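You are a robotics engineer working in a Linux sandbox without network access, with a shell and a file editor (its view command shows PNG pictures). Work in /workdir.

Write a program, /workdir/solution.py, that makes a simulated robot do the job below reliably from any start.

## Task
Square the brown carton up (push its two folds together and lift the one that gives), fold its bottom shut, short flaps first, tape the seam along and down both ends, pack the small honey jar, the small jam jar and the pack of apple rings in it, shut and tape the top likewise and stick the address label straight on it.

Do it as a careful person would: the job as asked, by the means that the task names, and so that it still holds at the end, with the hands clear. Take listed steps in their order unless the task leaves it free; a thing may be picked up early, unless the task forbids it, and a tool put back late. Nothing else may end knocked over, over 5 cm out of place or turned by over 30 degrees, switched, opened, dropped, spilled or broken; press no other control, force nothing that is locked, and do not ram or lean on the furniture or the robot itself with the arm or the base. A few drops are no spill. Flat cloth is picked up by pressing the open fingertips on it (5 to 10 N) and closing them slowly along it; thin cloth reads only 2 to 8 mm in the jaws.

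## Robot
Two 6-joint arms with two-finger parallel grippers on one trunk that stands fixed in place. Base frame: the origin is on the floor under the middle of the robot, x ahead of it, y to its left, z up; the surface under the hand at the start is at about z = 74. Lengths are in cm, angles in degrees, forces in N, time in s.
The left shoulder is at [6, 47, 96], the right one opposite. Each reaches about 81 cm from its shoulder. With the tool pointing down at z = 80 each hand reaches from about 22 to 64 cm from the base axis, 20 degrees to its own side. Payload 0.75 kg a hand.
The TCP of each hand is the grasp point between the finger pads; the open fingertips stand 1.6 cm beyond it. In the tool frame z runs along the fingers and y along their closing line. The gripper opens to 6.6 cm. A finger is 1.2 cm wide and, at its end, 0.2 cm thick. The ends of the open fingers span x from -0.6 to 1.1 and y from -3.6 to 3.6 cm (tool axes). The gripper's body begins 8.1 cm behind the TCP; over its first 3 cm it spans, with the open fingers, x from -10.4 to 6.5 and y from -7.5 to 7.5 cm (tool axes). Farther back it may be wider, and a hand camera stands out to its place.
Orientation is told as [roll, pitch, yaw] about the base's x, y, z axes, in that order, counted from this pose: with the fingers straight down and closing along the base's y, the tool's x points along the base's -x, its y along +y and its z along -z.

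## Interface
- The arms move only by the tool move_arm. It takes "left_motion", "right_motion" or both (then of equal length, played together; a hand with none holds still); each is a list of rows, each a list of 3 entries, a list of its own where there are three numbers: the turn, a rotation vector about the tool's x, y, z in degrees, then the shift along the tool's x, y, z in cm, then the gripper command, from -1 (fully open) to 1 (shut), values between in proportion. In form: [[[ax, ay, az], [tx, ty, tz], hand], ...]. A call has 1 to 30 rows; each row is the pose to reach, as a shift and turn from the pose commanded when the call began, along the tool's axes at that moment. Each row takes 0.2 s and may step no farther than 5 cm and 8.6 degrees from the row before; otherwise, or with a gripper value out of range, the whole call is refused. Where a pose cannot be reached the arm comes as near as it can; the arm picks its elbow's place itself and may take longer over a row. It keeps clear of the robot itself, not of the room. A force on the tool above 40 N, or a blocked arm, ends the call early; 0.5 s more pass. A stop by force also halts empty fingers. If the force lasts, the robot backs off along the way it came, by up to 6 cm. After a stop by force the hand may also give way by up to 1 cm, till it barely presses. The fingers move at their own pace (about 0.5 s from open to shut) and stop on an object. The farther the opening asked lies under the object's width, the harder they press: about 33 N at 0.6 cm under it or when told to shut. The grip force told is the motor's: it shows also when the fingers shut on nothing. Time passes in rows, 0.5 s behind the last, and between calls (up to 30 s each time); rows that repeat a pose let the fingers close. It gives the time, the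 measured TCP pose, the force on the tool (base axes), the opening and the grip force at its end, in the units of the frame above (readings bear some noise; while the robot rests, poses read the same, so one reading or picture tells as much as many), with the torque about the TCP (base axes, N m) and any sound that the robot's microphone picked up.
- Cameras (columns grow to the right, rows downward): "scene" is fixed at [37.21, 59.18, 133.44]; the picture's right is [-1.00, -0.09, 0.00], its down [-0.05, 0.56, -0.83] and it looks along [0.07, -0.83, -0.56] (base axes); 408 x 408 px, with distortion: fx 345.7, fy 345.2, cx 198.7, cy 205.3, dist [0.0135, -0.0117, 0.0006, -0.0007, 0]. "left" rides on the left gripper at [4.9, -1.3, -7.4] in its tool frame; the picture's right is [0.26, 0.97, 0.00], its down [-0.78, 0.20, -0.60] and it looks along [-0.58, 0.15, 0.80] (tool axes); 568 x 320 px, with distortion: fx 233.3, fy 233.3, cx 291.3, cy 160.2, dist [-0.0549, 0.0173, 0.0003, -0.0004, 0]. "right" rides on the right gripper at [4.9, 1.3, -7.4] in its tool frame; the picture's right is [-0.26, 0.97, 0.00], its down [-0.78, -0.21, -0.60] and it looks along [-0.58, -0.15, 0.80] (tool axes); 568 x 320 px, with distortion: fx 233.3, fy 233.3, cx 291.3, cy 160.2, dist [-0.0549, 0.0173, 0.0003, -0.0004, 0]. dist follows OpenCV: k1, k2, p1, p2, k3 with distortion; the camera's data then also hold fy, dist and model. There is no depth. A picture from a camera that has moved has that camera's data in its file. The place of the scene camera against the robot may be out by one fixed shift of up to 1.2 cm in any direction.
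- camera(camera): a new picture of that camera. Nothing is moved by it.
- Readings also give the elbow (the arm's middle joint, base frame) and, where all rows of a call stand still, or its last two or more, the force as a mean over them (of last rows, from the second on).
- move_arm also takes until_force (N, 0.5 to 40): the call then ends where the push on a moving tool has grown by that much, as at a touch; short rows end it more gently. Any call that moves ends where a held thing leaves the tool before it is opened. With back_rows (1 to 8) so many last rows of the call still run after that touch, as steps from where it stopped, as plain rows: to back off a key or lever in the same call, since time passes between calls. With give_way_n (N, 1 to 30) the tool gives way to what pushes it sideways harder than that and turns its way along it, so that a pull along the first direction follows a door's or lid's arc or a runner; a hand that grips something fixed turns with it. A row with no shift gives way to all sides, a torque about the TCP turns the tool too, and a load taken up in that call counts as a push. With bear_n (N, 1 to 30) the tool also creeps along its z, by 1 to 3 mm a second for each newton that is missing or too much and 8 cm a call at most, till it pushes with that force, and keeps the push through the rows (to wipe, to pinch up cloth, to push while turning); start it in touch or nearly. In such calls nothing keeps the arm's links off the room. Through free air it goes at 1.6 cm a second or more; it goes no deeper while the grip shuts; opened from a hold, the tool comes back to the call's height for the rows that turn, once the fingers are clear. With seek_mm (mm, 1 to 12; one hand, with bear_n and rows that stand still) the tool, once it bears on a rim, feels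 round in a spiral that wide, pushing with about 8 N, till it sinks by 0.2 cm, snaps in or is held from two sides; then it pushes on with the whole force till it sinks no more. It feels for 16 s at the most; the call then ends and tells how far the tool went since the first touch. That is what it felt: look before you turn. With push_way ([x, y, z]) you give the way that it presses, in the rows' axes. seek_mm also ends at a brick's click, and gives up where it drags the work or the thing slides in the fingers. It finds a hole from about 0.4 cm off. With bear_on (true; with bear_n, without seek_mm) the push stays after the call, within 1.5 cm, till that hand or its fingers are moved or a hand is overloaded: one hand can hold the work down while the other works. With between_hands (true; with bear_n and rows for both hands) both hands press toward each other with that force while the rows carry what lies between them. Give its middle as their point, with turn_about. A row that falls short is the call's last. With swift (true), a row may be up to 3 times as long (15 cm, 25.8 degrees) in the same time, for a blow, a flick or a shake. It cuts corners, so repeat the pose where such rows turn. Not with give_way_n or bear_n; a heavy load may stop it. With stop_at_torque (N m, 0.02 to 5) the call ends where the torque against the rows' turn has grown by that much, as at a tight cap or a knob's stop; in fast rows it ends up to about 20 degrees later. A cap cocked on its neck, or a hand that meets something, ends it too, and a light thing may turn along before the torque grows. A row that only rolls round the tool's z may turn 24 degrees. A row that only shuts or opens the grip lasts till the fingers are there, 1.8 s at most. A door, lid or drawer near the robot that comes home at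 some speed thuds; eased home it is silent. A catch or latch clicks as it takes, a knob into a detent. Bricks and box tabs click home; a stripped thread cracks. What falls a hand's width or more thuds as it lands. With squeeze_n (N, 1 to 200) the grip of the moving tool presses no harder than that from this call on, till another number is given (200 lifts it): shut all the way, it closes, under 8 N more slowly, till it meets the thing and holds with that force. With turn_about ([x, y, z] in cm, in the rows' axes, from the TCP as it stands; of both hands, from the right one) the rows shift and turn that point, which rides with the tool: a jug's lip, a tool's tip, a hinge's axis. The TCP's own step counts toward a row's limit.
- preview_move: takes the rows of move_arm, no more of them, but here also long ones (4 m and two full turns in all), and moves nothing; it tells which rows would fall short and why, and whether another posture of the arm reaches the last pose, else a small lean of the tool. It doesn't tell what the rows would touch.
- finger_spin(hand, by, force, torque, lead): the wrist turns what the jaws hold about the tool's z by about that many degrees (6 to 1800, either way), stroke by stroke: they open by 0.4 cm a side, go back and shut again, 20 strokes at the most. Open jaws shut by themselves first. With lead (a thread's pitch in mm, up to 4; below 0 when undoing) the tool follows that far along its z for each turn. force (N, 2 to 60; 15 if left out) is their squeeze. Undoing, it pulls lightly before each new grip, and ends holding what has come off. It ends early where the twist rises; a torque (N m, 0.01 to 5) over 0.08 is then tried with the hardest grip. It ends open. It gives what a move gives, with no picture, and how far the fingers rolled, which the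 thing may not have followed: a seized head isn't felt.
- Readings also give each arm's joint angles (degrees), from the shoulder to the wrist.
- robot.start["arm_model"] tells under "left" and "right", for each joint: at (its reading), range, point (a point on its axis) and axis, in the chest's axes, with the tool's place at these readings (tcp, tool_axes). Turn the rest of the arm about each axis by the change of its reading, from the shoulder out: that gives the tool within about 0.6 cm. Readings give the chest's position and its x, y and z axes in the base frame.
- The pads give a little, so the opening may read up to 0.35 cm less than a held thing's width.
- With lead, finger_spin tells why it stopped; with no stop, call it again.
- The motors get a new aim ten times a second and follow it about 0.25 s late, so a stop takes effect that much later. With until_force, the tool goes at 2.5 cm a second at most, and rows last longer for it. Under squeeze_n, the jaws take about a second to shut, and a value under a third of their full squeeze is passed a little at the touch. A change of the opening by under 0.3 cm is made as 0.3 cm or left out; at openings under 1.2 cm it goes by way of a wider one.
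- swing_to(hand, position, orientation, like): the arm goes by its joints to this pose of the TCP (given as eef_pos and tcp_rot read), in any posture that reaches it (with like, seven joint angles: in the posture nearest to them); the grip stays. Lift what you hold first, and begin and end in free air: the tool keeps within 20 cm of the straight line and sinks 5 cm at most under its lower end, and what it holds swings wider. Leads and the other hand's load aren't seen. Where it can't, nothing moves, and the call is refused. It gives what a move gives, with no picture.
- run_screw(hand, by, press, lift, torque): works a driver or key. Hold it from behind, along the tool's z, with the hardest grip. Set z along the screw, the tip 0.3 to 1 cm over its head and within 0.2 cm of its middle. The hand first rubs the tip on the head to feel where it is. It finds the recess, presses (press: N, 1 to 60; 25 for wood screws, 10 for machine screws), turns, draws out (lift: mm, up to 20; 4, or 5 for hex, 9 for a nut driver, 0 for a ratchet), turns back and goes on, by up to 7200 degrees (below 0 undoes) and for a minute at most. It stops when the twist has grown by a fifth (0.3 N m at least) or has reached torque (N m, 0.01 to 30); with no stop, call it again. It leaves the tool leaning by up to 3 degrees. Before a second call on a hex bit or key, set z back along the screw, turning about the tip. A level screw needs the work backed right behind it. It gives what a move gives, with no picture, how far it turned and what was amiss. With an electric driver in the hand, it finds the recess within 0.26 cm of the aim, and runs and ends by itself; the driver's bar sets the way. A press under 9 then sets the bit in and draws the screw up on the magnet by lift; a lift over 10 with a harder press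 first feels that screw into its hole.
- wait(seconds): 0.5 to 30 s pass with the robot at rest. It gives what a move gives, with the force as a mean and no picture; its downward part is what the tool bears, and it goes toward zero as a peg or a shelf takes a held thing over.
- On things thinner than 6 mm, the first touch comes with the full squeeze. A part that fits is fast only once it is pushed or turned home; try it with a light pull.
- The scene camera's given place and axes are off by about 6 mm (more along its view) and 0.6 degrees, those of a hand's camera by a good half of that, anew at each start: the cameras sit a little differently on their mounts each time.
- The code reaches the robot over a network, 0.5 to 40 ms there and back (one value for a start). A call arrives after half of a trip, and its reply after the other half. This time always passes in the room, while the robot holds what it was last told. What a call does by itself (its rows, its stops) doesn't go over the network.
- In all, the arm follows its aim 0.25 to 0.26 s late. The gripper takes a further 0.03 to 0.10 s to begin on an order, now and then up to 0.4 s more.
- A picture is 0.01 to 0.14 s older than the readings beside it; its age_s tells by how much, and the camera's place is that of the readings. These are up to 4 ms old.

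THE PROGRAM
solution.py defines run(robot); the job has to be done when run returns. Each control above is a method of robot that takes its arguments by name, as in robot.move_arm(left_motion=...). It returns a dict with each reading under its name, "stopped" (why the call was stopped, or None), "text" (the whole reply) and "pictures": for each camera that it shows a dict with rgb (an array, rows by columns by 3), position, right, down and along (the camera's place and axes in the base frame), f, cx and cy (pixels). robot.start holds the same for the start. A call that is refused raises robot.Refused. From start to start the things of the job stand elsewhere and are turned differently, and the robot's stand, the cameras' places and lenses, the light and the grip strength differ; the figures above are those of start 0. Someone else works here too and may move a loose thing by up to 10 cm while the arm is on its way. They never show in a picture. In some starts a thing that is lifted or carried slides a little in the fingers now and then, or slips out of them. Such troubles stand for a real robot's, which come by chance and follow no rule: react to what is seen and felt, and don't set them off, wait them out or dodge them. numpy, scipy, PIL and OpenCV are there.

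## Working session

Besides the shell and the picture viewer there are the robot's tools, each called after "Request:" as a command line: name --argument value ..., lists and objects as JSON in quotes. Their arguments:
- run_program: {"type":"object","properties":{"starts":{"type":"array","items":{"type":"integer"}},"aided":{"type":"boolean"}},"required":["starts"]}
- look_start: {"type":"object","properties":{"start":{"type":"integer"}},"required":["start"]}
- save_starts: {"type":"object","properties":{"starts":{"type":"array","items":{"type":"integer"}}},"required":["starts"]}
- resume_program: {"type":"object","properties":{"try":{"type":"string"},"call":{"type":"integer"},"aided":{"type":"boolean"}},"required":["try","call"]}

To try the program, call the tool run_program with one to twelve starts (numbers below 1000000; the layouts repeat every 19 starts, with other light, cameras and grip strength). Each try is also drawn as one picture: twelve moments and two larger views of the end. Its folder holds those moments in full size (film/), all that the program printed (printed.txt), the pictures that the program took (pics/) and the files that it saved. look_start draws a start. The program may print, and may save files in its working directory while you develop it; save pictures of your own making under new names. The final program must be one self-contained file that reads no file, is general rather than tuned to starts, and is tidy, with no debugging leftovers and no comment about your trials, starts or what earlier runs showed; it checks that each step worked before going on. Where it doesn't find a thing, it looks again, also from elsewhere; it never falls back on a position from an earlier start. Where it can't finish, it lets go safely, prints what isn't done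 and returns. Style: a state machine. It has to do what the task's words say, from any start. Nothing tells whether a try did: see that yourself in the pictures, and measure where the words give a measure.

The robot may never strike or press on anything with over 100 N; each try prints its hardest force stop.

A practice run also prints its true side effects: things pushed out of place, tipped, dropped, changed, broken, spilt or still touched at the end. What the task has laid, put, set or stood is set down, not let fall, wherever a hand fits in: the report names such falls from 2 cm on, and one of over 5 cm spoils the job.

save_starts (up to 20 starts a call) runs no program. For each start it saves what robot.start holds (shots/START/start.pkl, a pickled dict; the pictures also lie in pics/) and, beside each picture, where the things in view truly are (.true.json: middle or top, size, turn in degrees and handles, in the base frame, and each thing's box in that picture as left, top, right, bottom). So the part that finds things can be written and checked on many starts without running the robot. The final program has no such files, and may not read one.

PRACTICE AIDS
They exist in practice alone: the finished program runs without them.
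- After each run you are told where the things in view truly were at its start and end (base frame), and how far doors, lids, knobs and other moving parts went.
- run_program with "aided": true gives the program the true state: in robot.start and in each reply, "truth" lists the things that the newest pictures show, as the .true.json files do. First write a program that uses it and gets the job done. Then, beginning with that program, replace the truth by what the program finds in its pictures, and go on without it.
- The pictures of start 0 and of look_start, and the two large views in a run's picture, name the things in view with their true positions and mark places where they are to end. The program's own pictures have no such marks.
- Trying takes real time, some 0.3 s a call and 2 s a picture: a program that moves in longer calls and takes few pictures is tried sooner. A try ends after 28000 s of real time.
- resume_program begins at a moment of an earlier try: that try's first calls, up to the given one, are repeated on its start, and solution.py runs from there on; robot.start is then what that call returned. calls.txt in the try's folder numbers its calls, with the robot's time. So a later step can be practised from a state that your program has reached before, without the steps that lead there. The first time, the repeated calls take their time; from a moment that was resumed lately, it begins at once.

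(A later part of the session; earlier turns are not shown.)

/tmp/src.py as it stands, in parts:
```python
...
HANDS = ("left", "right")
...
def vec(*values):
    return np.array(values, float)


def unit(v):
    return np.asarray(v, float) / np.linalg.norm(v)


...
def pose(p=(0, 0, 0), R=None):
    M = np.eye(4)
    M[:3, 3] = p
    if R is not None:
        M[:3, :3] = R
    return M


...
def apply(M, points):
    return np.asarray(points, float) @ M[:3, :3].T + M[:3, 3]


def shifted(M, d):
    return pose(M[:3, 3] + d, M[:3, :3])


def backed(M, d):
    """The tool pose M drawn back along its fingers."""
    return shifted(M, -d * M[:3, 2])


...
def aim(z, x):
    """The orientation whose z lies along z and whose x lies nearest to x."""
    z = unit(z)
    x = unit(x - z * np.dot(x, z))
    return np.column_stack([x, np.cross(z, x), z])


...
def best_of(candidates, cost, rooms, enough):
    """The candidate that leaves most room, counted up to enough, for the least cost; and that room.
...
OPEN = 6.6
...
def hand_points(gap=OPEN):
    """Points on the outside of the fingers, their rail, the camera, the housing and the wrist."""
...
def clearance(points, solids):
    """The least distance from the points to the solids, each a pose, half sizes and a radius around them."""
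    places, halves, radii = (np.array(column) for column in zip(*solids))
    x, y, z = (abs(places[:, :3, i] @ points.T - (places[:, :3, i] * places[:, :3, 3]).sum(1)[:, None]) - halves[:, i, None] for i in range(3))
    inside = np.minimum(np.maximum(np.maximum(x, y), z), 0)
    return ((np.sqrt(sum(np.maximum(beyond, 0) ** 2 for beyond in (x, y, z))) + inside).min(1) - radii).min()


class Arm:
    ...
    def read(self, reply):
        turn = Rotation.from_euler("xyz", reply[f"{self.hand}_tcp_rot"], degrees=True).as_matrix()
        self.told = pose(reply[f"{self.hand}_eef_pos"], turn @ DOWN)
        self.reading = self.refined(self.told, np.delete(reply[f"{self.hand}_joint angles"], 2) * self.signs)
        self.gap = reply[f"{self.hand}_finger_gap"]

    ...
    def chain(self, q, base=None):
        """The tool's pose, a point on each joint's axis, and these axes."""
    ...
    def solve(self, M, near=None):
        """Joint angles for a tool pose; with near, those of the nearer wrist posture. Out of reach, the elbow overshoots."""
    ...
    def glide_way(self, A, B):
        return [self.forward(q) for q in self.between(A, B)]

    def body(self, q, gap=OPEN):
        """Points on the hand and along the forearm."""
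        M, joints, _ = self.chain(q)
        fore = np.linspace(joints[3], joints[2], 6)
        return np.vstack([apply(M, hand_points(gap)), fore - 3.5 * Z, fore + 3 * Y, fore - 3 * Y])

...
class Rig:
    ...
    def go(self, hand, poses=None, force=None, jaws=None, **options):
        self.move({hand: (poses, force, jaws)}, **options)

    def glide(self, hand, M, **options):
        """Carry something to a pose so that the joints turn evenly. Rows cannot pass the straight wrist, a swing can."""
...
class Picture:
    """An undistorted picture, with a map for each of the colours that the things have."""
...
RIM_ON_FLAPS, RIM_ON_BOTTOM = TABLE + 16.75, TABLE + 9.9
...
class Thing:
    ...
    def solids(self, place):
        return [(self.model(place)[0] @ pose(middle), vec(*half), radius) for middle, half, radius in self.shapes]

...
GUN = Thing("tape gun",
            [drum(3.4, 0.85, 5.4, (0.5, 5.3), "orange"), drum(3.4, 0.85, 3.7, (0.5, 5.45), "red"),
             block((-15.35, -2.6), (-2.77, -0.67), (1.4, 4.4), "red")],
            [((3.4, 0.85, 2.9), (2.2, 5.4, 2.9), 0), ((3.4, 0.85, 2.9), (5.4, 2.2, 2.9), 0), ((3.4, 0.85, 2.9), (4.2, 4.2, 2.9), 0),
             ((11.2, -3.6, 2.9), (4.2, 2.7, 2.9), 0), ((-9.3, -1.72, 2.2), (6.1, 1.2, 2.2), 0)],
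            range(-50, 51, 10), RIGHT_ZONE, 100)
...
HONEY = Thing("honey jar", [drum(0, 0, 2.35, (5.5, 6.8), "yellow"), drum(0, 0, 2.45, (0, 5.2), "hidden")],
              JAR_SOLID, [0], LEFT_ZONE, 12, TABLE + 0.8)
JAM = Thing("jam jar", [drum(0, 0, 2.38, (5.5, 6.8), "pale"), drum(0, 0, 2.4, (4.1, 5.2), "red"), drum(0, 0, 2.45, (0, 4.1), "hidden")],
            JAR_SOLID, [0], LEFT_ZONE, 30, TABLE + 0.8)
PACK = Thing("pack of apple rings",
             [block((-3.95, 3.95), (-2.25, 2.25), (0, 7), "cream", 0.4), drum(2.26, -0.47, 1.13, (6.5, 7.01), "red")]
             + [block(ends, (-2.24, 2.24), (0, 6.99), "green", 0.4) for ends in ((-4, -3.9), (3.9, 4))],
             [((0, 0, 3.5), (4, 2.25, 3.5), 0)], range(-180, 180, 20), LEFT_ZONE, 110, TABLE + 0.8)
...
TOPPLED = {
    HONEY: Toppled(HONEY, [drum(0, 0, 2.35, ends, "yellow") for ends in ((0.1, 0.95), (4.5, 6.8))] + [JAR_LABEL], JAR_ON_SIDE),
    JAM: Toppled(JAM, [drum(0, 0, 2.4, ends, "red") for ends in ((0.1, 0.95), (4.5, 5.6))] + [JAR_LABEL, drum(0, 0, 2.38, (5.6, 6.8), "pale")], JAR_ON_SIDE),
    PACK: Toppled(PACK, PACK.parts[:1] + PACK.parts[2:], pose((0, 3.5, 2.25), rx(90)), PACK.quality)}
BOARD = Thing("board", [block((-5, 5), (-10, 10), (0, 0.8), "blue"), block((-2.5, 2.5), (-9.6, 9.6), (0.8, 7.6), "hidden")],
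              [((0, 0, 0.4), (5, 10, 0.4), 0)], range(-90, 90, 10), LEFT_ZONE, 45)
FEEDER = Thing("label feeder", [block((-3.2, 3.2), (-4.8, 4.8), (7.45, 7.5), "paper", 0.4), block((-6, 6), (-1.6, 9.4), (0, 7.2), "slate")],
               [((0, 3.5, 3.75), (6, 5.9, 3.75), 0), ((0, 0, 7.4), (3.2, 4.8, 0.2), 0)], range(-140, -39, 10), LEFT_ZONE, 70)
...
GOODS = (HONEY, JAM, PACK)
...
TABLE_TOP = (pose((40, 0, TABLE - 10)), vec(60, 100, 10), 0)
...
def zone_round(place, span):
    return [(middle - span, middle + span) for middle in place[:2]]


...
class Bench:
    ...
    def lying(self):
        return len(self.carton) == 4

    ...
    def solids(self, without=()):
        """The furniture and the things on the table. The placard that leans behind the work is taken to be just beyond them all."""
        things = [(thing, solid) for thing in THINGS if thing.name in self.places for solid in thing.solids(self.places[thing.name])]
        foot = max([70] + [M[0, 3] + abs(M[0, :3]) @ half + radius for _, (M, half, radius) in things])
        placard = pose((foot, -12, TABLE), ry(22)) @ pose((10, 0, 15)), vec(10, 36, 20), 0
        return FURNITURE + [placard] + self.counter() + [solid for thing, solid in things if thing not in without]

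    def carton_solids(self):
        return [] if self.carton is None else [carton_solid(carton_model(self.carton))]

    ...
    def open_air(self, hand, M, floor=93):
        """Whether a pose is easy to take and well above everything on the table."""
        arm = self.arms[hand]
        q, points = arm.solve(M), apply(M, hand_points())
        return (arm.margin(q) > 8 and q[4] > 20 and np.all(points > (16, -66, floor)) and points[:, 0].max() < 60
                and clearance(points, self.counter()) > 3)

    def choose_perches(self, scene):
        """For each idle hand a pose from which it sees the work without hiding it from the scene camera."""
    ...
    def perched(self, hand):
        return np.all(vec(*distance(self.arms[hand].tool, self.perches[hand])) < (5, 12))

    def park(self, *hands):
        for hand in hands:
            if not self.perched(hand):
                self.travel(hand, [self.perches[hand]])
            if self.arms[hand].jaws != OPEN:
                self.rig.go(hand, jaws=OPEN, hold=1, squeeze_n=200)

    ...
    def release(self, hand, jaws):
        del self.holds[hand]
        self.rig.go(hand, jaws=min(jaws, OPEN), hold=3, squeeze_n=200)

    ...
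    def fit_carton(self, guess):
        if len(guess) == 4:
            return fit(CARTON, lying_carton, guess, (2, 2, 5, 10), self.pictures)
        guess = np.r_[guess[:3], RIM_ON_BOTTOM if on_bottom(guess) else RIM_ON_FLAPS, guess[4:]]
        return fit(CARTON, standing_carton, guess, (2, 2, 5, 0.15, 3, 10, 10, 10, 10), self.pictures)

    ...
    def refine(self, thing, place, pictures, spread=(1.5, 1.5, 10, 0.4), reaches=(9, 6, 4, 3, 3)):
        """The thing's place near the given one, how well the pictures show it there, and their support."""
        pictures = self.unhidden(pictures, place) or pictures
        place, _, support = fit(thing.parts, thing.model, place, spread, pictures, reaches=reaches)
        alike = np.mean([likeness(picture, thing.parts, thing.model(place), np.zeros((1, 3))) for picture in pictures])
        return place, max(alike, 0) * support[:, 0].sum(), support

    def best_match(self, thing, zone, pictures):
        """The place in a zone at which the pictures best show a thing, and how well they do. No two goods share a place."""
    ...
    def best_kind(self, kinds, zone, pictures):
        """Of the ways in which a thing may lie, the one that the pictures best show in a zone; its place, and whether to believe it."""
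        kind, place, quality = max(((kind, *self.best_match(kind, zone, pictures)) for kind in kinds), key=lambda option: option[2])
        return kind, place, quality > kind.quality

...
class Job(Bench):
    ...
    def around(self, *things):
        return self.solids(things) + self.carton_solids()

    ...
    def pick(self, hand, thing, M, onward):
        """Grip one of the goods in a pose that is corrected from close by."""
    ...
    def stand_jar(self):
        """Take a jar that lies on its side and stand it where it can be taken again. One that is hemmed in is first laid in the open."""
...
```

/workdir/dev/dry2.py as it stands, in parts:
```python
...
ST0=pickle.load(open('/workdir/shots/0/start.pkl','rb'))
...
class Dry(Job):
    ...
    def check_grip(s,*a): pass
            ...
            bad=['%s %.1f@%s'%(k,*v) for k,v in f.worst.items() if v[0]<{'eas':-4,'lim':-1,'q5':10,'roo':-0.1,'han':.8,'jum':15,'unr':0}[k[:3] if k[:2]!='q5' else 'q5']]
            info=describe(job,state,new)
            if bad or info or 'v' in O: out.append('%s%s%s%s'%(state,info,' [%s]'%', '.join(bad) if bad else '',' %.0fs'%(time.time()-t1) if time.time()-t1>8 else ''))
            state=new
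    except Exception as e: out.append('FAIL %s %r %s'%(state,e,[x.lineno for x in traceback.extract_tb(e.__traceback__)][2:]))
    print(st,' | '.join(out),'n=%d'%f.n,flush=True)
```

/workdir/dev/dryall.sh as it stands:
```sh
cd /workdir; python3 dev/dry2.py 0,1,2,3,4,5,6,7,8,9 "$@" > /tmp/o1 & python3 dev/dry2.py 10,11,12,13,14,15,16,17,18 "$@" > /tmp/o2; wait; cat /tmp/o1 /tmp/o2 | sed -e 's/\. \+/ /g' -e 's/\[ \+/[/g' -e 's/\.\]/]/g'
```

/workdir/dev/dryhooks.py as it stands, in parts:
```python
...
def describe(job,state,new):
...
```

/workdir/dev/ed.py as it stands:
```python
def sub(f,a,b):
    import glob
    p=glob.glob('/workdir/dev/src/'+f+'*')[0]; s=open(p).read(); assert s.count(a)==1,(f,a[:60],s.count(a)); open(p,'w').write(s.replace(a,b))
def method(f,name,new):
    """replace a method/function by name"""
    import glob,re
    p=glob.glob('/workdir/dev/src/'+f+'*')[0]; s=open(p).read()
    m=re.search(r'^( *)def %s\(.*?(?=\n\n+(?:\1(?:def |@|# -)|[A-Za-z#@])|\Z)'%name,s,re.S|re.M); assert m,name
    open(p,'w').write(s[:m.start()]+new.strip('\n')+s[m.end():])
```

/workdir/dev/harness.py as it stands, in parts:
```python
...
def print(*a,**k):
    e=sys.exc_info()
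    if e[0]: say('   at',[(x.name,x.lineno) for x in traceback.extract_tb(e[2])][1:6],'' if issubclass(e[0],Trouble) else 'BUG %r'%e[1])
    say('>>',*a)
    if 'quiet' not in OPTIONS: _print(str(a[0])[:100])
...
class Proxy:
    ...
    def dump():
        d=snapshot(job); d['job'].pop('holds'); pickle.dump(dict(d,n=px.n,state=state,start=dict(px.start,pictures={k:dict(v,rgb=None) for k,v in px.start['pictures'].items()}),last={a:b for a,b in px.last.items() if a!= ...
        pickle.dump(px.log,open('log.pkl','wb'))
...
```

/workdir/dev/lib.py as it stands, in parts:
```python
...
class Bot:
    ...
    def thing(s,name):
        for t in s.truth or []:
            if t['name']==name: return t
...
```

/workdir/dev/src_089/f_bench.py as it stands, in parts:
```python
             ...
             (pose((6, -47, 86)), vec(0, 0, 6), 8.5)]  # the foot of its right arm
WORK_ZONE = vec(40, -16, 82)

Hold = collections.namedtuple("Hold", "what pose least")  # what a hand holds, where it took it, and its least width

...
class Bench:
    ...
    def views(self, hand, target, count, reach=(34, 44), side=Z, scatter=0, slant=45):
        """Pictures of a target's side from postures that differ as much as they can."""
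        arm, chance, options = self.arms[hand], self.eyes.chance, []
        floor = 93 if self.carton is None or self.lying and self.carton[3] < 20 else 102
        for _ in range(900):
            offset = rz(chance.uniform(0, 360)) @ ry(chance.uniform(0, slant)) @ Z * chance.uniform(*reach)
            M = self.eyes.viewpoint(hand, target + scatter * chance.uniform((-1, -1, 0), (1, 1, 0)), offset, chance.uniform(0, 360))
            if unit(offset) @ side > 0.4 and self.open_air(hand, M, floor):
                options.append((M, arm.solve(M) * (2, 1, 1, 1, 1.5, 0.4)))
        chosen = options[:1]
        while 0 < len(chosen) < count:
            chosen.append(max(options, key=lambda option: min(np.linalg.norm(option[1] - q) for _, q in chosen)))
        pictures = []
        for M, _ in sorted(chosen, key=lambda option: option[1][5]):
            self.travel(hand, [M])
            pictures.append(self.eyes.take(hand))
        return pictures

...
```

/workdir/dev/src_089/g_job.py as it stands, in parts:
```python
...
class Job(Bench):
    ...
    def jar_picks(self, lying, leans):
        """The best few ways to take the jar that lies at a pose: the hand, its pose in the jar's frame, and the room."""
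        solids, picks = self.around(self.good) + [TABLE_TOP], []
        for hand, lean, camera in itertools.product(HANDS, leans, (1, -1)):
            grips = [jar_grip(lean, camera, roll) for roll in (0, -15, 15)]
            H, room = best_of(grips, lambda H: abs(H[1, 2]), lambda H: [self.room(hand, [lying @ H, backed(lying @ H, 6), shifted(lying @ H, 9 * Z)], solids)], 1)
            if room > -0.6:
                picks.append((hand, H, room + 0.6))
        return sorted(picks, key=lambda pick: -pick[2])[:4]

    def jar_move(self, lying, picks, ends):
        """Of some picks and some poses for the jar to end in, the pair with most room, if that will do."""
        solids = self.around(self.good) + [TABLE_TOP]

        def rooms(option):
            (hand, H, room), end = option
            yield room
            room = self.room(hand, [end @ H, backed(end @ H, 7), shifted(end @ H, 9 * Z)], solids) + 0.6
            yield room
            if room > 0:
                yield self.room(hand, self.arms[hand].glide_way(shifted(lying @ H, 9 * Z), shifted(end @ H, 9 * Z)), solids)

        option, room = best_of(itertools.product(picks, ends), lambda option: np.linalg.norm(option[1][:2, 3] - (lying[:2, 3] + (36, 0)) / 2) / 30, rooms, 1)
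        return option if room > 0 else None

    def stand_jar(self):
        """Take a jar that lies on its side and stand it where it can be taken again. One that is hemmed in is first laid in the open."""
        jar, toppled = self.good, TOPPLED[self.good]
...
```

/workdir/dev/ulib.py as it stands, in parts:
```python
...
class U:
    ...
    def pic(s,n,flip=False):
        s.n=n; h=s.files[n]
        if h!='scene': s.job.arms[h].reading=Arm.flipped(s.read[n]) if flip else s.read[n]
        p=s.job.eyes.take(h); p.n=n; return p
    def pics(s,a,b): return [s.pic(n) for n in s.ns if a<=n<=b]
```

View /workdir/view/a.png

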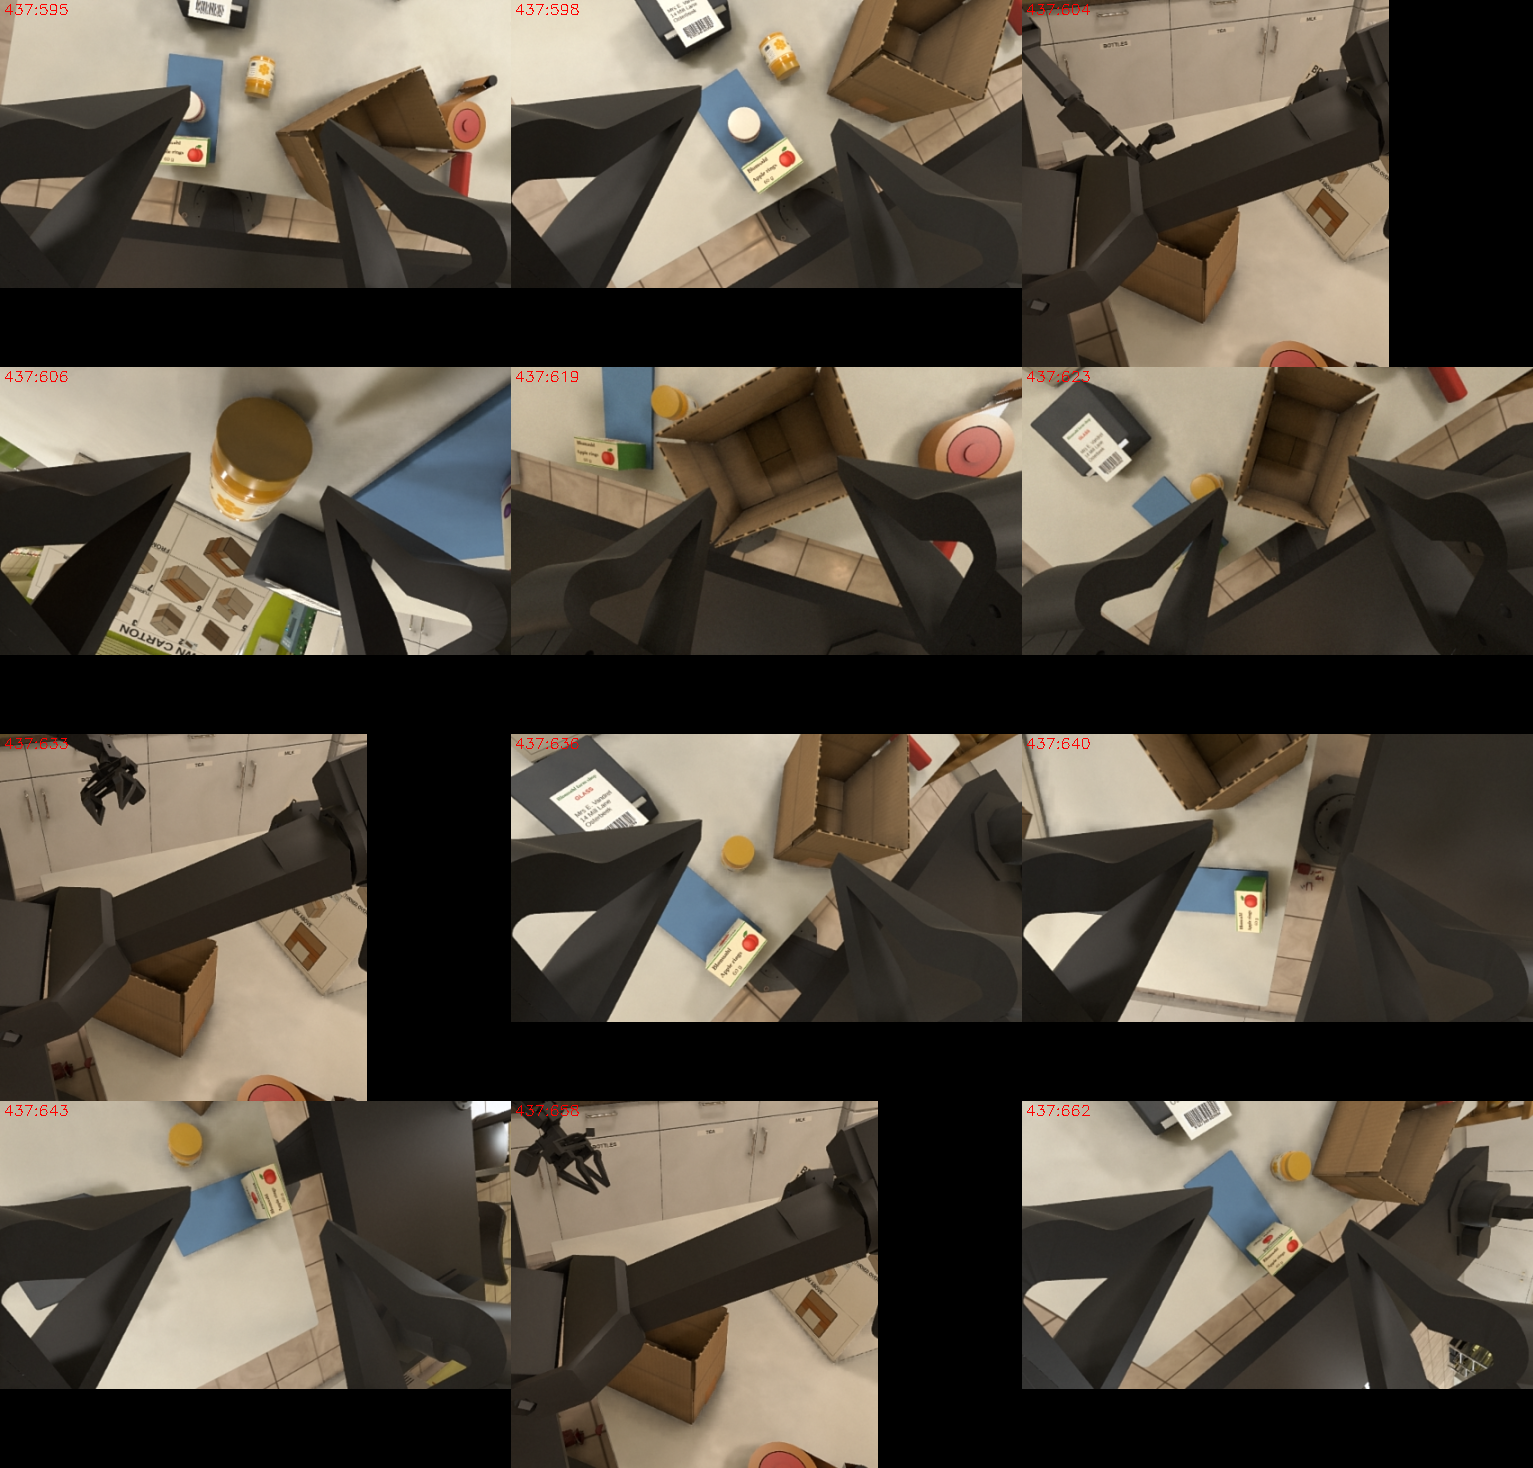

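```bash
cd /workdir && cat > /tmp/a.py <<'E'
exec(open('/workdir/dev/ulib.py').read())
u=U('089_start437'); j=u.job
j.near_edge=25.25; j.right_edge=-76
j.carton=j.before=vec(39,-17,-50,RIM_ON_BOTTOM,90,0,0,0,0)
j.pictures=u.pics(460,464); j.carton=j.fit_carton(j.carton)[0]; print(j.carton)
P=[u.pic(n) for n in u.ns if 113<=n<=131]; print([p.n for p in P])
for th in (FEEDER,BOARD,PACK,HONEY,JAM):
    pl,q=j.best_match(th,th.zone,P); j.places[th.name]=pl; print(th.name,pl,q)
P=u.pics(584,598)
for th in (FEEDER,BOARD,PACK,JAM):
    print(th.name,j.refine(th,j.places[th.name],P)[:2])
j.places[GUN.name]=vec(44,-45,0,74)
j.lost={HONEY.name}
k,pl,f=j.best_kind([HONEY,TOPPLED[HONEY]],zone_round((48,0),6),P); print(k.name,pl,f); j.places[HONEY.name]=pl
j.good=HONEY; j.spot=vec(39,-17,-50)
for n in (606,): u.pic(n); print(j.arms['left'].tool, j.arms['left'].q)
def co(hand,thing,M,N):
    a=j.arms[hand]; print(hand,'\nM',M,'\nN',N)
    way=[backed(M,9),M,shifted(M,9*Z)]+a.glide_way(shifted(M,9*Z),shifted(N,9*Z))+[N,backed(N,4),backed(N,9)]
    for W in way:
        pts=a.body(a.solve(W)); print(W[:3,3],a.solve(W),[round(clearance(pts,t.solids(j.places[t.name])),1) for t in (JAM,PACK,FEEDER)],round(pts[:,2].min(),1))
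    pickle.dump((M,N,j.places,j.carton),open('/tmp/m437.pkl','wb'))
j.carry_over=co; j.park=lambda *a:None
print(j.stand_jar())
E
python3 /tmp/a.py
```

```text
[ 39.01 -16.92 -50.2   83.74  89.59   1.91  -0.72  -0.35   0.42]
[114, 119, 123, 128, 131]
label feeder [ 58.04  11.72 -86.32  73.97] 267.6770897812154
board [ 41.92  12.68 -83.64  73.79] 102.43690307762272
pack of apple rings [ 31.71  11.51 -83.13  74.72] 129.51904087780457
honey jar [46.48 13.17 -1.53 74.44] 36.36310320281
jam jar [39.2  12.31 -0.16 74.59] 98.89306074467217
label feeder (array([ 58.11,  11.74, -85.91,  73.94]), np.float64(97.62884667130136))
board (array([ 41.92,  12.66, -83.58,  73.91]), np.float64(69.6473298760615))
pack of apple rings (array([ 31.71,  11.6 , -82.8 ,  74.74]), np.float64(103.0283905973139))
jam jar (array([39.19, 12.35, -2.26, 74.76]), np.float64(62.14399888730015))
honey jar [  47.74    1.02 -176.84   73.85] True
[[-0.81 -0.05  0.58 44.45]
 [-0.18  0.97 -0.18  1.89]
 [-0.55 -0.25 -0.79 79.59]
 [ 0.    0.    0.    1.  ]] [ -57.62   44.01   82.55   47.79   32.5  -101.34]
left 
M [[-0.81 -0.05  0.58 47.14]
 [-0.19  0.96 -0.18  0.99]
 [-0.55 -0.26 -0.79 76.3 ]
 [ 0.    0.    0.    1.  ]] 
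N [[-0.15 -0.97 -0.21 42.  ]
 [-0.55  0.26 -0.79  1.  ]
 [ 0.82  0.   -0.57 78.  ]
 [ 0.    0.    0.    1.  ]]
[41.89  2.61 83.42] [ -59.85   36.56   88.46   47.09   34.79 -102.53] [np.float64(3.6), np.float64(3.4), np.float64(10.6)] 80.9
[47.14  0.99 76.3 ] [-55.65  51.61  74.64  47.36  31.45 -99.93] [np.float64(0.7), np.float64(3.8), np.float64(7.3)] 73.8
[47.14  0.99 85.3 ] [-55.69  41.82  74.21  37.57  39.06 -88.01] [np.float64(6.3), np.float64(7.3), np.float64(6.8)] 82.8
[47.14  0.99 85.3 ] [-55.69  41.82  74.21  37.57  39.06 -88.01] [np.float64(6.3), np.float64(7.3), np.float64(6.8)] 82.8
[46.55  2.17 83.91] [-54.15  41.81  74.69  28.88  40.42 -86.72] [np.float64(4.9), np.float64(6.7), np.float64(6.8)] 81.3
[45.77  3.09 82.74] [-52.62  41.81  75.17  20.19  41.78 -85.44] [np.float64(3.8), np.float64(5.9), np.float64(7.8)] 80.1
[44.87  3.73 81.81] [-51.08  41.8   75.65  11.51  43.15 -84.15] [np.float64(2.8), np.float64(5.0), np.float64(9.2)] 79.2
[43.92  4.1  81.17] [-49.55  41.79  76.13   2.82  44.51 -82.87] [np.float64(2.1), np.float64(4.2), np.float64(9.5)] 78.6
[42.98  4.2  80.82] [-48.01  41.79  76.61  -5.87  45.88 -81.58] [np.float64(1.1), np.float64(3.5), np.float64(9.2)] 78.3
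[42.13  4.07 80.79] [-46.47  41.78  77.09 -14.56  47.24 -80.29] [np.float64(1.0), np.float64(3.1), np.float64(8.1)] 78.3
[41.43  3.73 81.08] [-44.94  41.78  77.57 -23.25  48.6  -79.01] [np.float64(1.4), np.float64(3.0), np.float64(7.0)] 78.6
[40.94  3.24 81.69] [-43.4   41.77  78.06 -31.94  49.97 -77.72] [np.float64(2.1), np.float64(3.4), np.float64(6.0)] 79.4
[40.71  2.66 82.62] [-41.87  41.77  78.54 -40.62  51.33 -76.43] [np.float64(2.9), np.float64(3.7), np.float64(5.5)] 80.5
[40.8   2.04 83.83] [-40.33  41.76  79.02 -49.31  52.69 -75.15] [np.float64(4.0), np.float64(4.2), np.float64(5.2)] 81.9
[41.22  1.46 85.3 ] [-38.79  41.76  79.5  -58.    54.06 -73.86] [np.float64(4.5), np.float64(5.2), np.float64(5.2)] 83.6
[42.  1. 87.] [-37.26  41.75  79.98 -66.69  55.42 -72.58] [np.float64(4.0), np.float64(6.8), np.float64(5.2)] 83.8
[42.  1. 78.] [-37.22  52.62  78.8  -73.36  52.13 -61.28] [np.float64(0.1), np.float64(2.7), np.float64(1.7)] 74.8
[42.85  4.16 80.29] [-33.67  47.86  83.37 -71.48  54.73 -60.49] [np.float64(-0.7), np.float64(4.2), np.float64(1.9)] 77.1
[43.91  8.12 83.16] [-29.01  42.5   87.49 -68.48  58.48 -60.44] [np.float64(1.0), np.float64(5.8), np.float64(3.2)] 80.0
find_good
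```

```bash
cd /workdir && grep -n "def best_of" -A22 dev/src/a_geometry.py; cat dev/ed.py; cat dev/dryhooks.py | cut -c1-220; cat dev/dryjar.py | cut -c1-240
```

```text
132:def best_of(candidates, cost, rooms, enough):
133-    """The candidate that leaves most room, counted up to enough, for the least cost; and that room.
134-
135-    rooms(candidate) yields the room that is left in each respect.
136-    """
137-    best, best_room, best_value = None, -99.0, -np.inf
138-    for candidate in sorted(candidates, key=cost):
139-        room, price = enough, cost(candidate)
140-        if room - price <= best_value:
141-            break
142-        for value in rooms(candidate):
143-            room = min(room, value)
144-            if room - price <= best_value:
145-                break
146-        else:
147-            best, best_room, best_value = candidate, room, room - price
148-    return best, best_room
def sub(f,a,b):
    import glob
    p=glob.glob('/workdir/dev/src/'+f+'*')[0]; s=open(p).read(); assert s.count(a)==1,(f,a[:60],s.count(a)); open(p,'w').write(s.replace(a,b))
def method(f,name,new):
    """replace a method/function by name"""
    import glob,re
    p=glob.glob('/workdir/dev/src/'+f+'*')[0]; s=open(p).read()
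    m=re.search(r'^( *)def %s\(.*?(?=\n\n+(?:\1(?:def |@|# -)|[A-Za-z#@])|\Z)'%name,s,re.S|re.M); assert m,name
    open(p,'w').write(s[:m.start()]+new.strip('\n')+s[m.end():])
def prepare(job,state): pass
def describe(job,state,new):
    if state=='align' and new=='square': return ' %s %.1f %s'%(job.carton[:3].round(),min(c[0] for c in job.squaring_choices(job.frame)),[c[1] for c in job.squaring_choices(job.frame)][1:])
    if state=='stand_up' and abs(job.spot-(39,-17,-50)).max()>0: return ' %s %.1f'%job.work_spot(RIM_ON_FLAPS)
    if state=='turn_over': return ' %s'%job.carton[:3]
    if state=='hand_over': return ' %s%s'%(job.good.name[0],job.places[job.good.name][:3].round())
    if state=='press_shut': return ' w%.1f'%job.wrist_room(job.frame)
    if state=='return_gun' and abs(job.places[GUN.name]-job.gun_home).max()>0: return ' %s'%(job.places[GUN.name]-job.gun_home)[:2]
    if state=='turn_round': return ' %s'%job.spot
    return ''
"""dry run of stand_jar/make_way for random lying places near the carton"""
src=open('/workdir/dev/dry2.py').read().split("for st in (range(19)")[0]; import sys; A=sys.argv[1:]; sys.argv=['x','0']; exec(src)
rng=np.random.default_rng(int(A[0])); ok=0
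for k in range(int(A[1])):
    st=rng.integers(19); f=Fake(); job=f.job=Dry(f); f.state='park'; job.choose_perches(Picture('scene',ST0['pictures']['scene'])); job.park(*HANDS)
    job.near_edge,job.right_edge=EDGES[st]
    job.places={k:np.array(v) for k,v in LAY[st]['places'].items()}; job.gun_home=job.places[GUN.name]; job.eyes.take=lambda eye:None
    job.spot,_=job.work_spot(RIM_ON_BOTTOM); job.carton=np.r_[job.spot,RIM_ON_BOTTOM,90,0,0,0,0]; job.taped=1
    job.note_packed(HONEY,packed_foot(PACKING[HONEY.name])); job.astray={JAM.name}
    while 1:
        place=vec(rng.uniform(job.near_edge+3,56),rng.uniform(-30,14),rng.uniform(-180,180),74)
        pts=np.vstack([apply(TOPPLED[JAM].model(place)[0],p.points) for p in TOPPLED[JAM].parts])
        if clearance(pts,job.around(JAM))>0 and place[1]>job.spot[1]-3: break
    job.places[JAM.name]=place; f.without=lambda:GOODS; out=[]; state='assess'; t0=time.time(); up=[0]
    def find_good():
        job.good=JAM
        if not up[0]: return 'stand_jar'
        job.astray=set(); return 'assess'
    job.find_good=find_good; co=job.carry_over
    def carry(hand,thing,M,N):
        if thing is TOPPLED[JAM]:
            E=N@inverse(M)@thing.model(job.places[JAM.name])[0]; up[0]=E[2,2]>.9; job.nxt=np.r_[apply(E,3.4*Z)[:2],heading(E[:3,2]),74]
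        return co(hand,thing,M,N)
    job.carry_over=carry
    try:
        for i in range(40):
            f.state=state; f.reset(); new=Job.step(job,state) if state=='choose_good' else job.step(state); new='assess' if new=='recover' else new
            if state=='stand_jar' and new=='find_good' and not up[0]: job.places[JAM.name]=job.nxt
            bad=['%s %.1f@%s'%(k,*v) for k,v in f.worst.items() if v[0]<{'eas':-9,'lim':-1,'q5':6,'roo':-0.4,'han':.8,'jum':12,'unr':0}[k[:3] if k[:2]!='q5' else 'q5']]
            if bad: out.append(state+str(bad))
            if state=='make_way': out.append('way>'+(new if new!='assess' else str(job.carton[:2].round())))
            state=new
            if new=='fold_short': ok+=1; break
        else: out.append('LOOP')
    except Exception as e: out.append('FAIL %s %r'%(state,e))
    if out: print(k,'L%d'%st,place[:3].round(),*out,'%.0fs'%(time.time()-t0),flush=True)
print('ok',ok,'of',A[1])
```

```bash
cd /workdir && cat > /tmp/e.py <<'E'
exec(open('/workdir/dev/ed.py').read())
method('f','travel','''
    def arm_solids(self, hand):
        M, joints, _ = self.arms[hand].chain(self.arms[hand].q)
        fore = pose((joints[2] + joints[3]) / 2, aim(joints[3] - joints[2], Z + X))
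        return [(M @ pose((-3, 0, -14)), vec(10, 7.5, 6.5), 1), (M @ pose((0, 0, -3)), vec(2, 4, 4.6), 1), (fore, vec(0, 0, 15), 5)]

    def apart(self, hand, poses):
        """How far a hand stays from the other arm at some poses."""
        return clearance(np.vstack([apply(M, hand_points()) for M in poses]), self.arm_solids(OTHER[hand]))

    def travel(self, hand, way):
        """Bring a hand to the start of a way. If the other one is perched too close to that way, it takes a perch farther back."""
        other = OTHER[hand]
        for _ in range(2):
            if self.perched(other) and self.apart(hand, way) < 2:
                self.perches[other] = backed(self.perches[other], 7)
                self.park(other)
        self.rig.travel(hand, way, [TABLE_TOP] + self.solids() + self.carton_solids() + self.arm_solids(other))
''')
sub('f','''            if unit(offset) @ side > 0.4 and self.open_air(hand, M, floor):''','''            if unit(offset) @ side > 0.4 and self.open_air(hand, M, floor) and self.apart(hand, [M]) > 2:''')
sub('f','''WORK_ZONE = vec(40, -16, 82)
''','''WORK_ZONE = vec(40, -16, 82)
OTHER = {"left": "right", "right": "left"}
''')
method('g','carry_over','''
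    def arch(self, hand, M, N):
        """The way on which a hand carries a thing from over one pose to over another, high enough to clear the other goods."""
        way = self.arms[hand].glide_way(shifted(M, 9 * Z), shifted(N, 9 * Z))
        sag = min(M[2, 3], N[2, 3]) + 8.5 - min(W[2, 3] for W in way)
        return self.arms[hand].glide_way(shifted(way[0], sag * Z), shifted(way[-1], sag * Z)) if sag > 0 else way

    def carry_over(self, hand, thing, M, N):
        """Take a thing in one pose of a hand and set it down in another. Returns the first as it was corrected."""
        M = self.pick(hand, thing, M, self.arch(hand, M, N) + [N])
        way = self.arch(hand, M, N)
        self.rig.go(hand, way[0], 1.5 * Z)
        self.check_grip(hand)
        self.rig.glide(hand, way[-1])
        self.rig.go(hand, shifted(N, 1.5 * Z))
        self.rig.go(hand, shifted(N, -0.3 * Z), 0, step=0.5)
        self.check_grip(hand)
        self.release(hand, OPEN)
        self.rig.go(hand, shifted(N, 9 * Z))
        return M
''')
method('g','jar_move','''
    def jar_move(self, lying, picks, ends):
        """Of some picks and some poses for the jar to end in, the pair with most room, if that will do. The other goods get a wide berth."""
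        others = [solid for thing in GOODS if thing is not self.good and thing.name in self.places for solid in thing.solids(self.places[thing.name])]
        solids = self.around(self.good) + [TABLE_TOP] + [(M, half, radius + 2.2) for M, half, radius in others]

        def rooms(option):
            (hand, H, room), end = option
            yield room
            room = self.room(hand, [shifted(end @ H, height * Z) for height in (0, 3, 6, 9)], solids) + 0.6
            yield room
            if room > 0:
                yield self.room(hand, self.arch(hand, lying @ H, end @ H), solids)

        option, room = best_of(itertools.product(picks, ends), lambda option: np.linalg.norm(option[1][:2, 3] - (lying[:2, 3] + (36, 0)) / 2) / 30, rooms, 1)
        return option if room > 0 else None
''')
sub('g','''self.room(hand, [lying @ H, backed(lying @ H, 6), shifted(lying @ H, 9 * Z)], solids)''','''self.room(hand, [lying @ H, backed(lying @ H, 3), backed(lying @ H, 6), backed(lying @ H, 9), shifted(lying @ H, 9 * Z)], solids)''')
E
python3 /tmp/e.py; grep -n "def apart\|apart(" dev/src/*.py | head; python3 - <<'E'
s=open('/workdir/dev/dry2.py').read()
s=s.replace("job.choose_perches(Picture('scene',ST0['pictures']['scene']))","job.choose_perches(Picture('scene',dict(ST0['pictures']['scene'],**(json.load(open('/workdir/runs/%s/pics/000_scene.json'%O['scene'])) if 'scene' in O else {})))); p0=dict(job.perches)")
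s=s.replace("            info=describe(job,state,new)\n","            info=describe(job,state,new)\n            for h in HANDS:\n                if p0[h] is not job.perches[h]: info+=' PERCH-%s%s'%(h,job.perches[h][:3,3].round()); p0[h]=job.perches[h]\n")
s=s.replace("'han':.8","'han':2.5")
open('/workdir/dev/dry2.py','w').write(s)
E
time bash dev/dryall.sh scene=089_start438
```

```text
dev/src/f_bench.py:98:    def apart(self, hand, poses):
dev/src/f_bench.py:106:            if self.perched(other) and self.apart(hand, way) < 2:
dev/src/f_bench.py:189:            if unit(offset) @ side > 0.4 and self.open_air(hand, M, floor) and self.apart(hand, [M]) > 2:
dev/src/g_job.py:197:        def apart(places):
dev/src/g_job.py:202:            return max(tracks, key=lambda places: min(apart(places), 2))
dev/src/g_job.py:206:            yield apart([place])
dev/src/g_job.py:208:            yield apart(track(place))
0 align [51 -18 -72] 1.9 [20, 4] | fold_far_long [hands 1.8@1849] | press_shut w12.9 | turn_over [39 -17 -130] | turn_round [39 -17 -50] | hand_over h[36 1 51] | hand_over j[34 1 21] | hand_over p[30 -0 90] | fold_far_long [hands 2.0@1849] | press_shut w12.9 | stick_label [hands 1.6@2489] n=384
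1 align [42 -20 -48] 1.6 [15, 8] | fold_far_long [hands 1.8@1849] | press_shut w12.9 | turn_over [41 -18 -130] | turn_round [39 -17 -50] | put_in PERCH-left[43 21 108] | hand_over j[34 4 -138] | hand_over p[34 4 -170] | fold_far_long [hands 2.0@1849] | press_shut w12.9 | stick_label [hands 1.6@2489] n=375
2 align [44 -24 -48] 1.8 [25, 4] | fold_far_long [hands 1.8@1849] | press_shut w23.2 | turn_over [37 -26 -120] | turn_round [39 -17 -50] | hand_over h[40 2 171] | put_in PERCH-left[43 21 108] | fold_far_long [hands 2.0@1849] | press_shut w23.2 | stick_label [hands 1.6@2489] n=363
3 align [50 -12 -66] 1.3 [15, 12] | fold_far_long [hands 1.8@1849] | press_shut w7.1 | turn_over [39 -17 -125] | turn_round [39 -17 -50] | hand_over h[32 1 11] | hand_over j[34 1 116] | hand_over p[34 2 -70] | fold_far_long [hands 2.0@1849] | press_shut w7.1 | stick_label [hands 1.6@2489] n=386
4 clear_gun [roomr -1.1@1698] | align [42 -20 -48] 1.6 [20, 8] | stand_up [39 -16 -50] 2.0 | fold_far_long [hands 1.8@1849] | press_shut w9.1 | turn_over [36 -22 -135] | turn_round [38 -17 -50] | hand_over h[34 1 31] | hand_over j[34 1 46] | hand_over p[34 2 -30] | fold_far_long [hands 2.0@1849] | press_shut w8.1 | stick_label [hands 1.6@2489] n=395
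5 align [44 -24 -48] 1.8 [25, 4] | fold_far_long [hands 1.8@1849] | press_shut w18.3 | turn_over [40 -18 -125] | turn_round [39 -17 -50] | hand_over h[36 1 -104] | hand_over j[34 1 -104] | hand_over p[37 2 50] | put_in PERCH-left[43 21 108] | fold_far_long [hands 2.0@1849] | press_shut w18.3 | stick_label [hands 1.6@2489] n=388
6 align [50 -14 -72] 1.8 [15, 8] | fold_far_long [hands 1.8@1849] | press_shut w7.9 | turn_over [39 -19 -125] | turn_round [39 -17 -50] | hand_over h[36 1 172] | hand_over j[34 1 157] | hand_over p[32 2 -10] | fold_far_long [hands 2.0@1849] | press_shut w7.9 | stick_label [hands 1.6@2489] n=384
7 align [42 -23 -48] 1.8 [20, 4] | fold_far_long [hands 1.8@1849] | press_shut w18.2 | turn_over [40 -19 -125] | turn_round [39 -17 -50] | turn_round [37 -20 -46] | hand_over h[34 -0 76] | hand_over j[34 -0 76] | put_in PERCH-left[43 21 108] | hand_over p[32 -0 -30] | fold_far_long [hands 2.0@1849] | press_shut w16.6 | stick_label [hands 1.6@2489] n=397
8 clear_gun [roomr -1.1@1698] | align [45 -20 -90] 1.2 [20, 4] | fold_far_long [hands 1.8@1849] | press_shut w13.0 | return_gun [easr -5.5@2025] | turn_over [39 -21 -125] | turn_round [39 -17 -50] | turn_round [38 -20 -46] | hand_over h[36 -0 -95] | hand_over j[36 -0 -110] | hand_over p[38 -0 110] | put_in PERCH-left[43 21 108] | fold_far_long [hands 2.0@1849] | press_shut w11.1 | stick_label [hands 1.6@2489] n=399
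9 align [42 -26 -48] 1.4 [25, 4] | fold_far_long [hands 1.8@1849] | press_shut w22.9 | turn_over [42 -25 -110] | turn_round [39 -17 -50] | hand_over h[40 2 -12] | put_in PERCH-left[43 21 108] | fold_far_long [hands 2.0@1849] | press_shut w22.9 | stick_label [hands 1.6@2489] n=363
10 clear_gun [easr -10.8@1699, roomr -1.1@1696] | align [51 -17 -72] 1.9 [20, 4] | fold_far_long [hands 1.8@1849] | press_shut w8.3 | turn_over [39 -17 -140] | turn_round [39 -17 -50] | hand_over h[36 1 67] | hand_over j[34 1 157] | hand_over p[32 2 150] | fold_far_long [hands 2.0@1849] | press_shut w8.3 | stick_label [hands 1.6@2489] n=396
11 clear_gun [roomr -1.2@1698] | align [46 -11 -90] 1.8 [20, 8] | stand_up [39 -16 -46] 2.0 | fold_far_long [hands 1.8@1849] | press_shut w5.4 | turn_over [38 -16 -125] | turn_round [38 -16 -46] | hand_over h[34 2 -119] | hand_over j[34 2 -119] | hand_over p[32 2 70] | put_in PERCH-left[43 21 108] | fold_far_long [hands 2.0@1849] | press_shut w5.4 | stick_label [hands 1.6@2489] n=393
12 align [44 -23 -48] 1.7 [20, 4] | fold_far_long [hands 1.8@1849] | press_shut w13.1 | turn_over [38 -17 -125] | turn_round [39 -17 -50] | hand_over h[32 1 -14] | hand_over j[34 1 91] | hand_over p[34 2 -70] | fold_far_long [hands 2.0@1849] | press_shut w13.1 | stick_label [hands 1.6@2489] n=386
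13 clear_gun [roomr -1.2@1696] | align [50 -18 -72] 1.9 [20, 4] | fold_far_long [hands 1.8@1849] | press_shut w7.6 | turn_over [39 -17 -125] | turn_round [39 -17 -50] | hand_over h[32 1 -30] | hand_over j[34 1 75] | hand_over p[34 2 110] | fold_far_long [hands 2.0@1849] | press_shut w7.6 | stick_label [hands 1.6@2489] n=392
14 align [42 -18 -48] 1.4 [20, 4] | fold_far_long [hands 1.8@1849] | press_shut w12.9 | turn_over [39 -18 -125] | turn_round [39 -17 -50] | hand_over h[32 1 167] | hand_over j[34 1 -103] | hand_over p[34 2 -30] | fold_far_long [hands 2.0@1849] | press_shut w12.9 | stick_label [hands 1.6@2489] n=387
15 align [44 -14 -48] 1.1 [20, 0] | fold_far_long [hands 1.8@1849] | press_shut w8.4 | turn_over [36 -18 -125] | turn_round [39 -17 -50] | hand_over h[32 1 -34] | hand_over j[34 1 71] | hand_over p[34 2 110] | fold_far_long [hands 2.0@1849] | press_shut w8.4 | stick_label [hands 1.6@2489] n=388
16 clear_gun [roomr -1.2@1696] | align [42 -28 -48] 0.9 [25, 4] | stand_up [38 -20 -46] 2.0 | fold_far_long [hands 1.9@1849] | press_shut w15.5 | turn_over [41 -22 -135] | turn_round [37 -20 -46] | hand_over h[43 -0 -101] | hand_over p[34 1 -90] | put_in PERCH-left[43 21 108] | fold_far_long [hands 2.0@1849] | press_shut w15.5 | stick_label [hands 1.6@2489] n=378
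17 align [44 -24 -48] 1.8 [25, 4] | fold_far_long [hands 1.8@1849] | press_shut w18.1 | turn_over [37 -18 -125] | turn_round [39 -17 -50] | hand_over h[36 1 -144] | hand_over j[36 1 -129] | hand_over p[36 4 -90] | put_in PERCH-left[43 21 108] | fold_far_long [hands 2.0@1849] | press_shut w18.1 | stick_label [hands 1.6@2489] n=388
18 align [51 -12 -72] 1.4 [20, 8] | fold_far_long [hands 1.8@1849] | press_shut w7.6 | turn_over [39 -17 -125] | turn_round [39 -17 -50] | hand_over h[32 1 166] | hand_over j[34 1 -104] | hand_over p[34 2 110] | fold_far_long [hands 2.0@1849] | press_shut w7.6 | stick_label [hands 1.6@2489] n=389
real	1m44.919s
user	3m24.709s
sys	0m0.228s
```

```bash
cd /workdir && sed -i 's/way=\[backed(M,9).*/way=[backed(M,9),M]+j.arch(hand,M,N)+[N,shifted(N,4*Z)]/' /tmp/a.py && python3 /tmp/a.py | tail -32 | sed 's/np.float64//g'; (timeout 500 python3 dev/dryjar.py 1 20 > /tmp/o1 & timeout 500 python3 dev/dryjar.py 2 20 > /tmp/o2; wait; cat /tmp/o1 /tmp/o2 | cut -c1-260)
```

```text
jam jar (array([39.19, 12.35, -2.26, 74.76]), (62.14399888730015))
honey jar [  47.74    1.02 -176.84   73.85] True
[[-0.82 -0.02  0.57 43.66]
 [-0.17  0.96 -0.21  1.19]
 [-0.55 -0.27 -0.79 79.71]
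 [ 0.    0.    0.    1.  ]] [-57.71  43.99  82.58  46.45  30.6  -99.59]
left 
M [[ 0.81  0.05  0.58 47.14]
 [ 0.19 -0.96 -0.18  0.99]
 [ 0.55  0.26 -0.79 76.3 ]
 [ 0.    0.    0.    1.  ]] 
N [[ 0.15  0.97 -0.21 48.  ]
 [ 0.55 -0.26 -0.79 -2.  ]
 [-0.82  0.   -0.57 78.  ]
 [ 0.    0.    0.    1.  ]]
[41.89  2.61 83.42] [-59.31  37.03  87.82  46.44  34.51  78.41] [(3.6), (3.4), (10.6)] 80.9
[47.14  0.99 76.3 ] [-55.21  52.18  73.72  46.44  31.36  81.25] [(0.7), (3.0), (7.1)] 73.8
[47.14  0.99 89.02] [-55.21  39.27  71.49  33.53  43.06  97.33] [(9.2), (9.8), (8.6)] 86.5
[47.23  1.56 87.76] [-53.43  40.58  69.48  25.28  45.12  96.6 ] [(8.1), (10.1), (7.7)] 85.1
[47.16  1.87 86.69] [-51.66  41.89  67.48  17.02  47.17  95.87] [(7.4), (9.4), (7.6)] 83.9
[46.99  1.94 85.85] [-49.88  43.2   65.47   8.77  49.23  95.13] [(7.1), (9.0), (8.0)] 83.0
[46.76  1.77 85.28] [-48.11  44.51  63.46   0.52  51.29  94.4 ] [(6.9), (8.8), (8.8)] 82.5
[46.55  1.4  85.02] [-46.33  45.82  61.46  -7.73  53.35  93.67] [(6.6), (9.0), (9.6)] 82.3
[46.4   0.87 85.1 ] [-44.56  47.13  59.45 -15.98  55.4   92.93] [(6.7), (9.5), (9.5)] 82.4
[46.36  0.24 85.53] [-42.78  48.44  57.44 -24.23  57.46  92.2 ] [(7.2), (10.2), (8.9)] 83.0
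[46.47 -0.44 86.31] [-41.    49.75  55.43 -32.49  59.52  91.47] [(8.0), (10.7), (8.4)] 84.0
[46.78 -1.09 87.45] [-39.23  51.06  53.43 -40.74  61.57  90.73] [(9.0), (11.5), (8.1)] 85.4
[47.28 -1.63 88.93] [-37.45  52.37  51.42 -48.99  63.63  90.  ] [(10.2), (12.6), (8.0)] 87.2
[48.   -2.   90.72] [-35.68  53.68  49.41 -57.24  65.69  89.27] [(11.1), (14.0), (8.3)] 89.3
[48. -2. 78.] [-35.68  66.55  49.17 -62.96  59.37 101.6 ] [(2.7), (8.4), (1.0)] 76.6
[48. -2. 82.] [-35.68  61.66  50.98 -61.39  60.81  98.46] [(4.8), (8.9), (0.9)] 80.6
find_good
3 L13 [45.  4. 41.] stand_jar['rooml -1.1@2378'] 2s
7 L5 [ 48. -11. 132.] way>choose_good way>choose_good way>[ 37. -31.] 4s
9 L12 [50.  3. 35.] way>choose_good 4s
10 L6 [  47.   -8. -152.] way>choose_good way>choose_good way>[ 33. -27.] 6s
14 L16 [ 52.  -3. 110.] stand_jar['rooml -1.1@2378', 'q5l 0.7@2378'] 2s
19 L7 [ 55. -15.  92.] way>choose_good way>choose_good way>[ 33. -25.] 6s
ok 20 of 20
2 L16 [  47.  -13. -113.] way>choose_good way>choose_good way>[ 33. -30.] 4s
5 L1 [49. -5. 42.] way>choose_good way>choose_good way>[ 33. -23.] 5s
9 L4 [40. -0. -2.] stand_jar['rooml -0.6@2378'] 2s
10 L10 [  49.    9. -140.] stand_jar['rooml -0.4@2378'] 2s
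12 L17 [ 43.  -4. 176.] way>choose_good way>choose_good way>[ 37. -29.] 4s
15 L4 [ 52. -17. 160.] way>choose_good way>choose_good way>[ 32. -25.] 4s
ok 20 of 20
```

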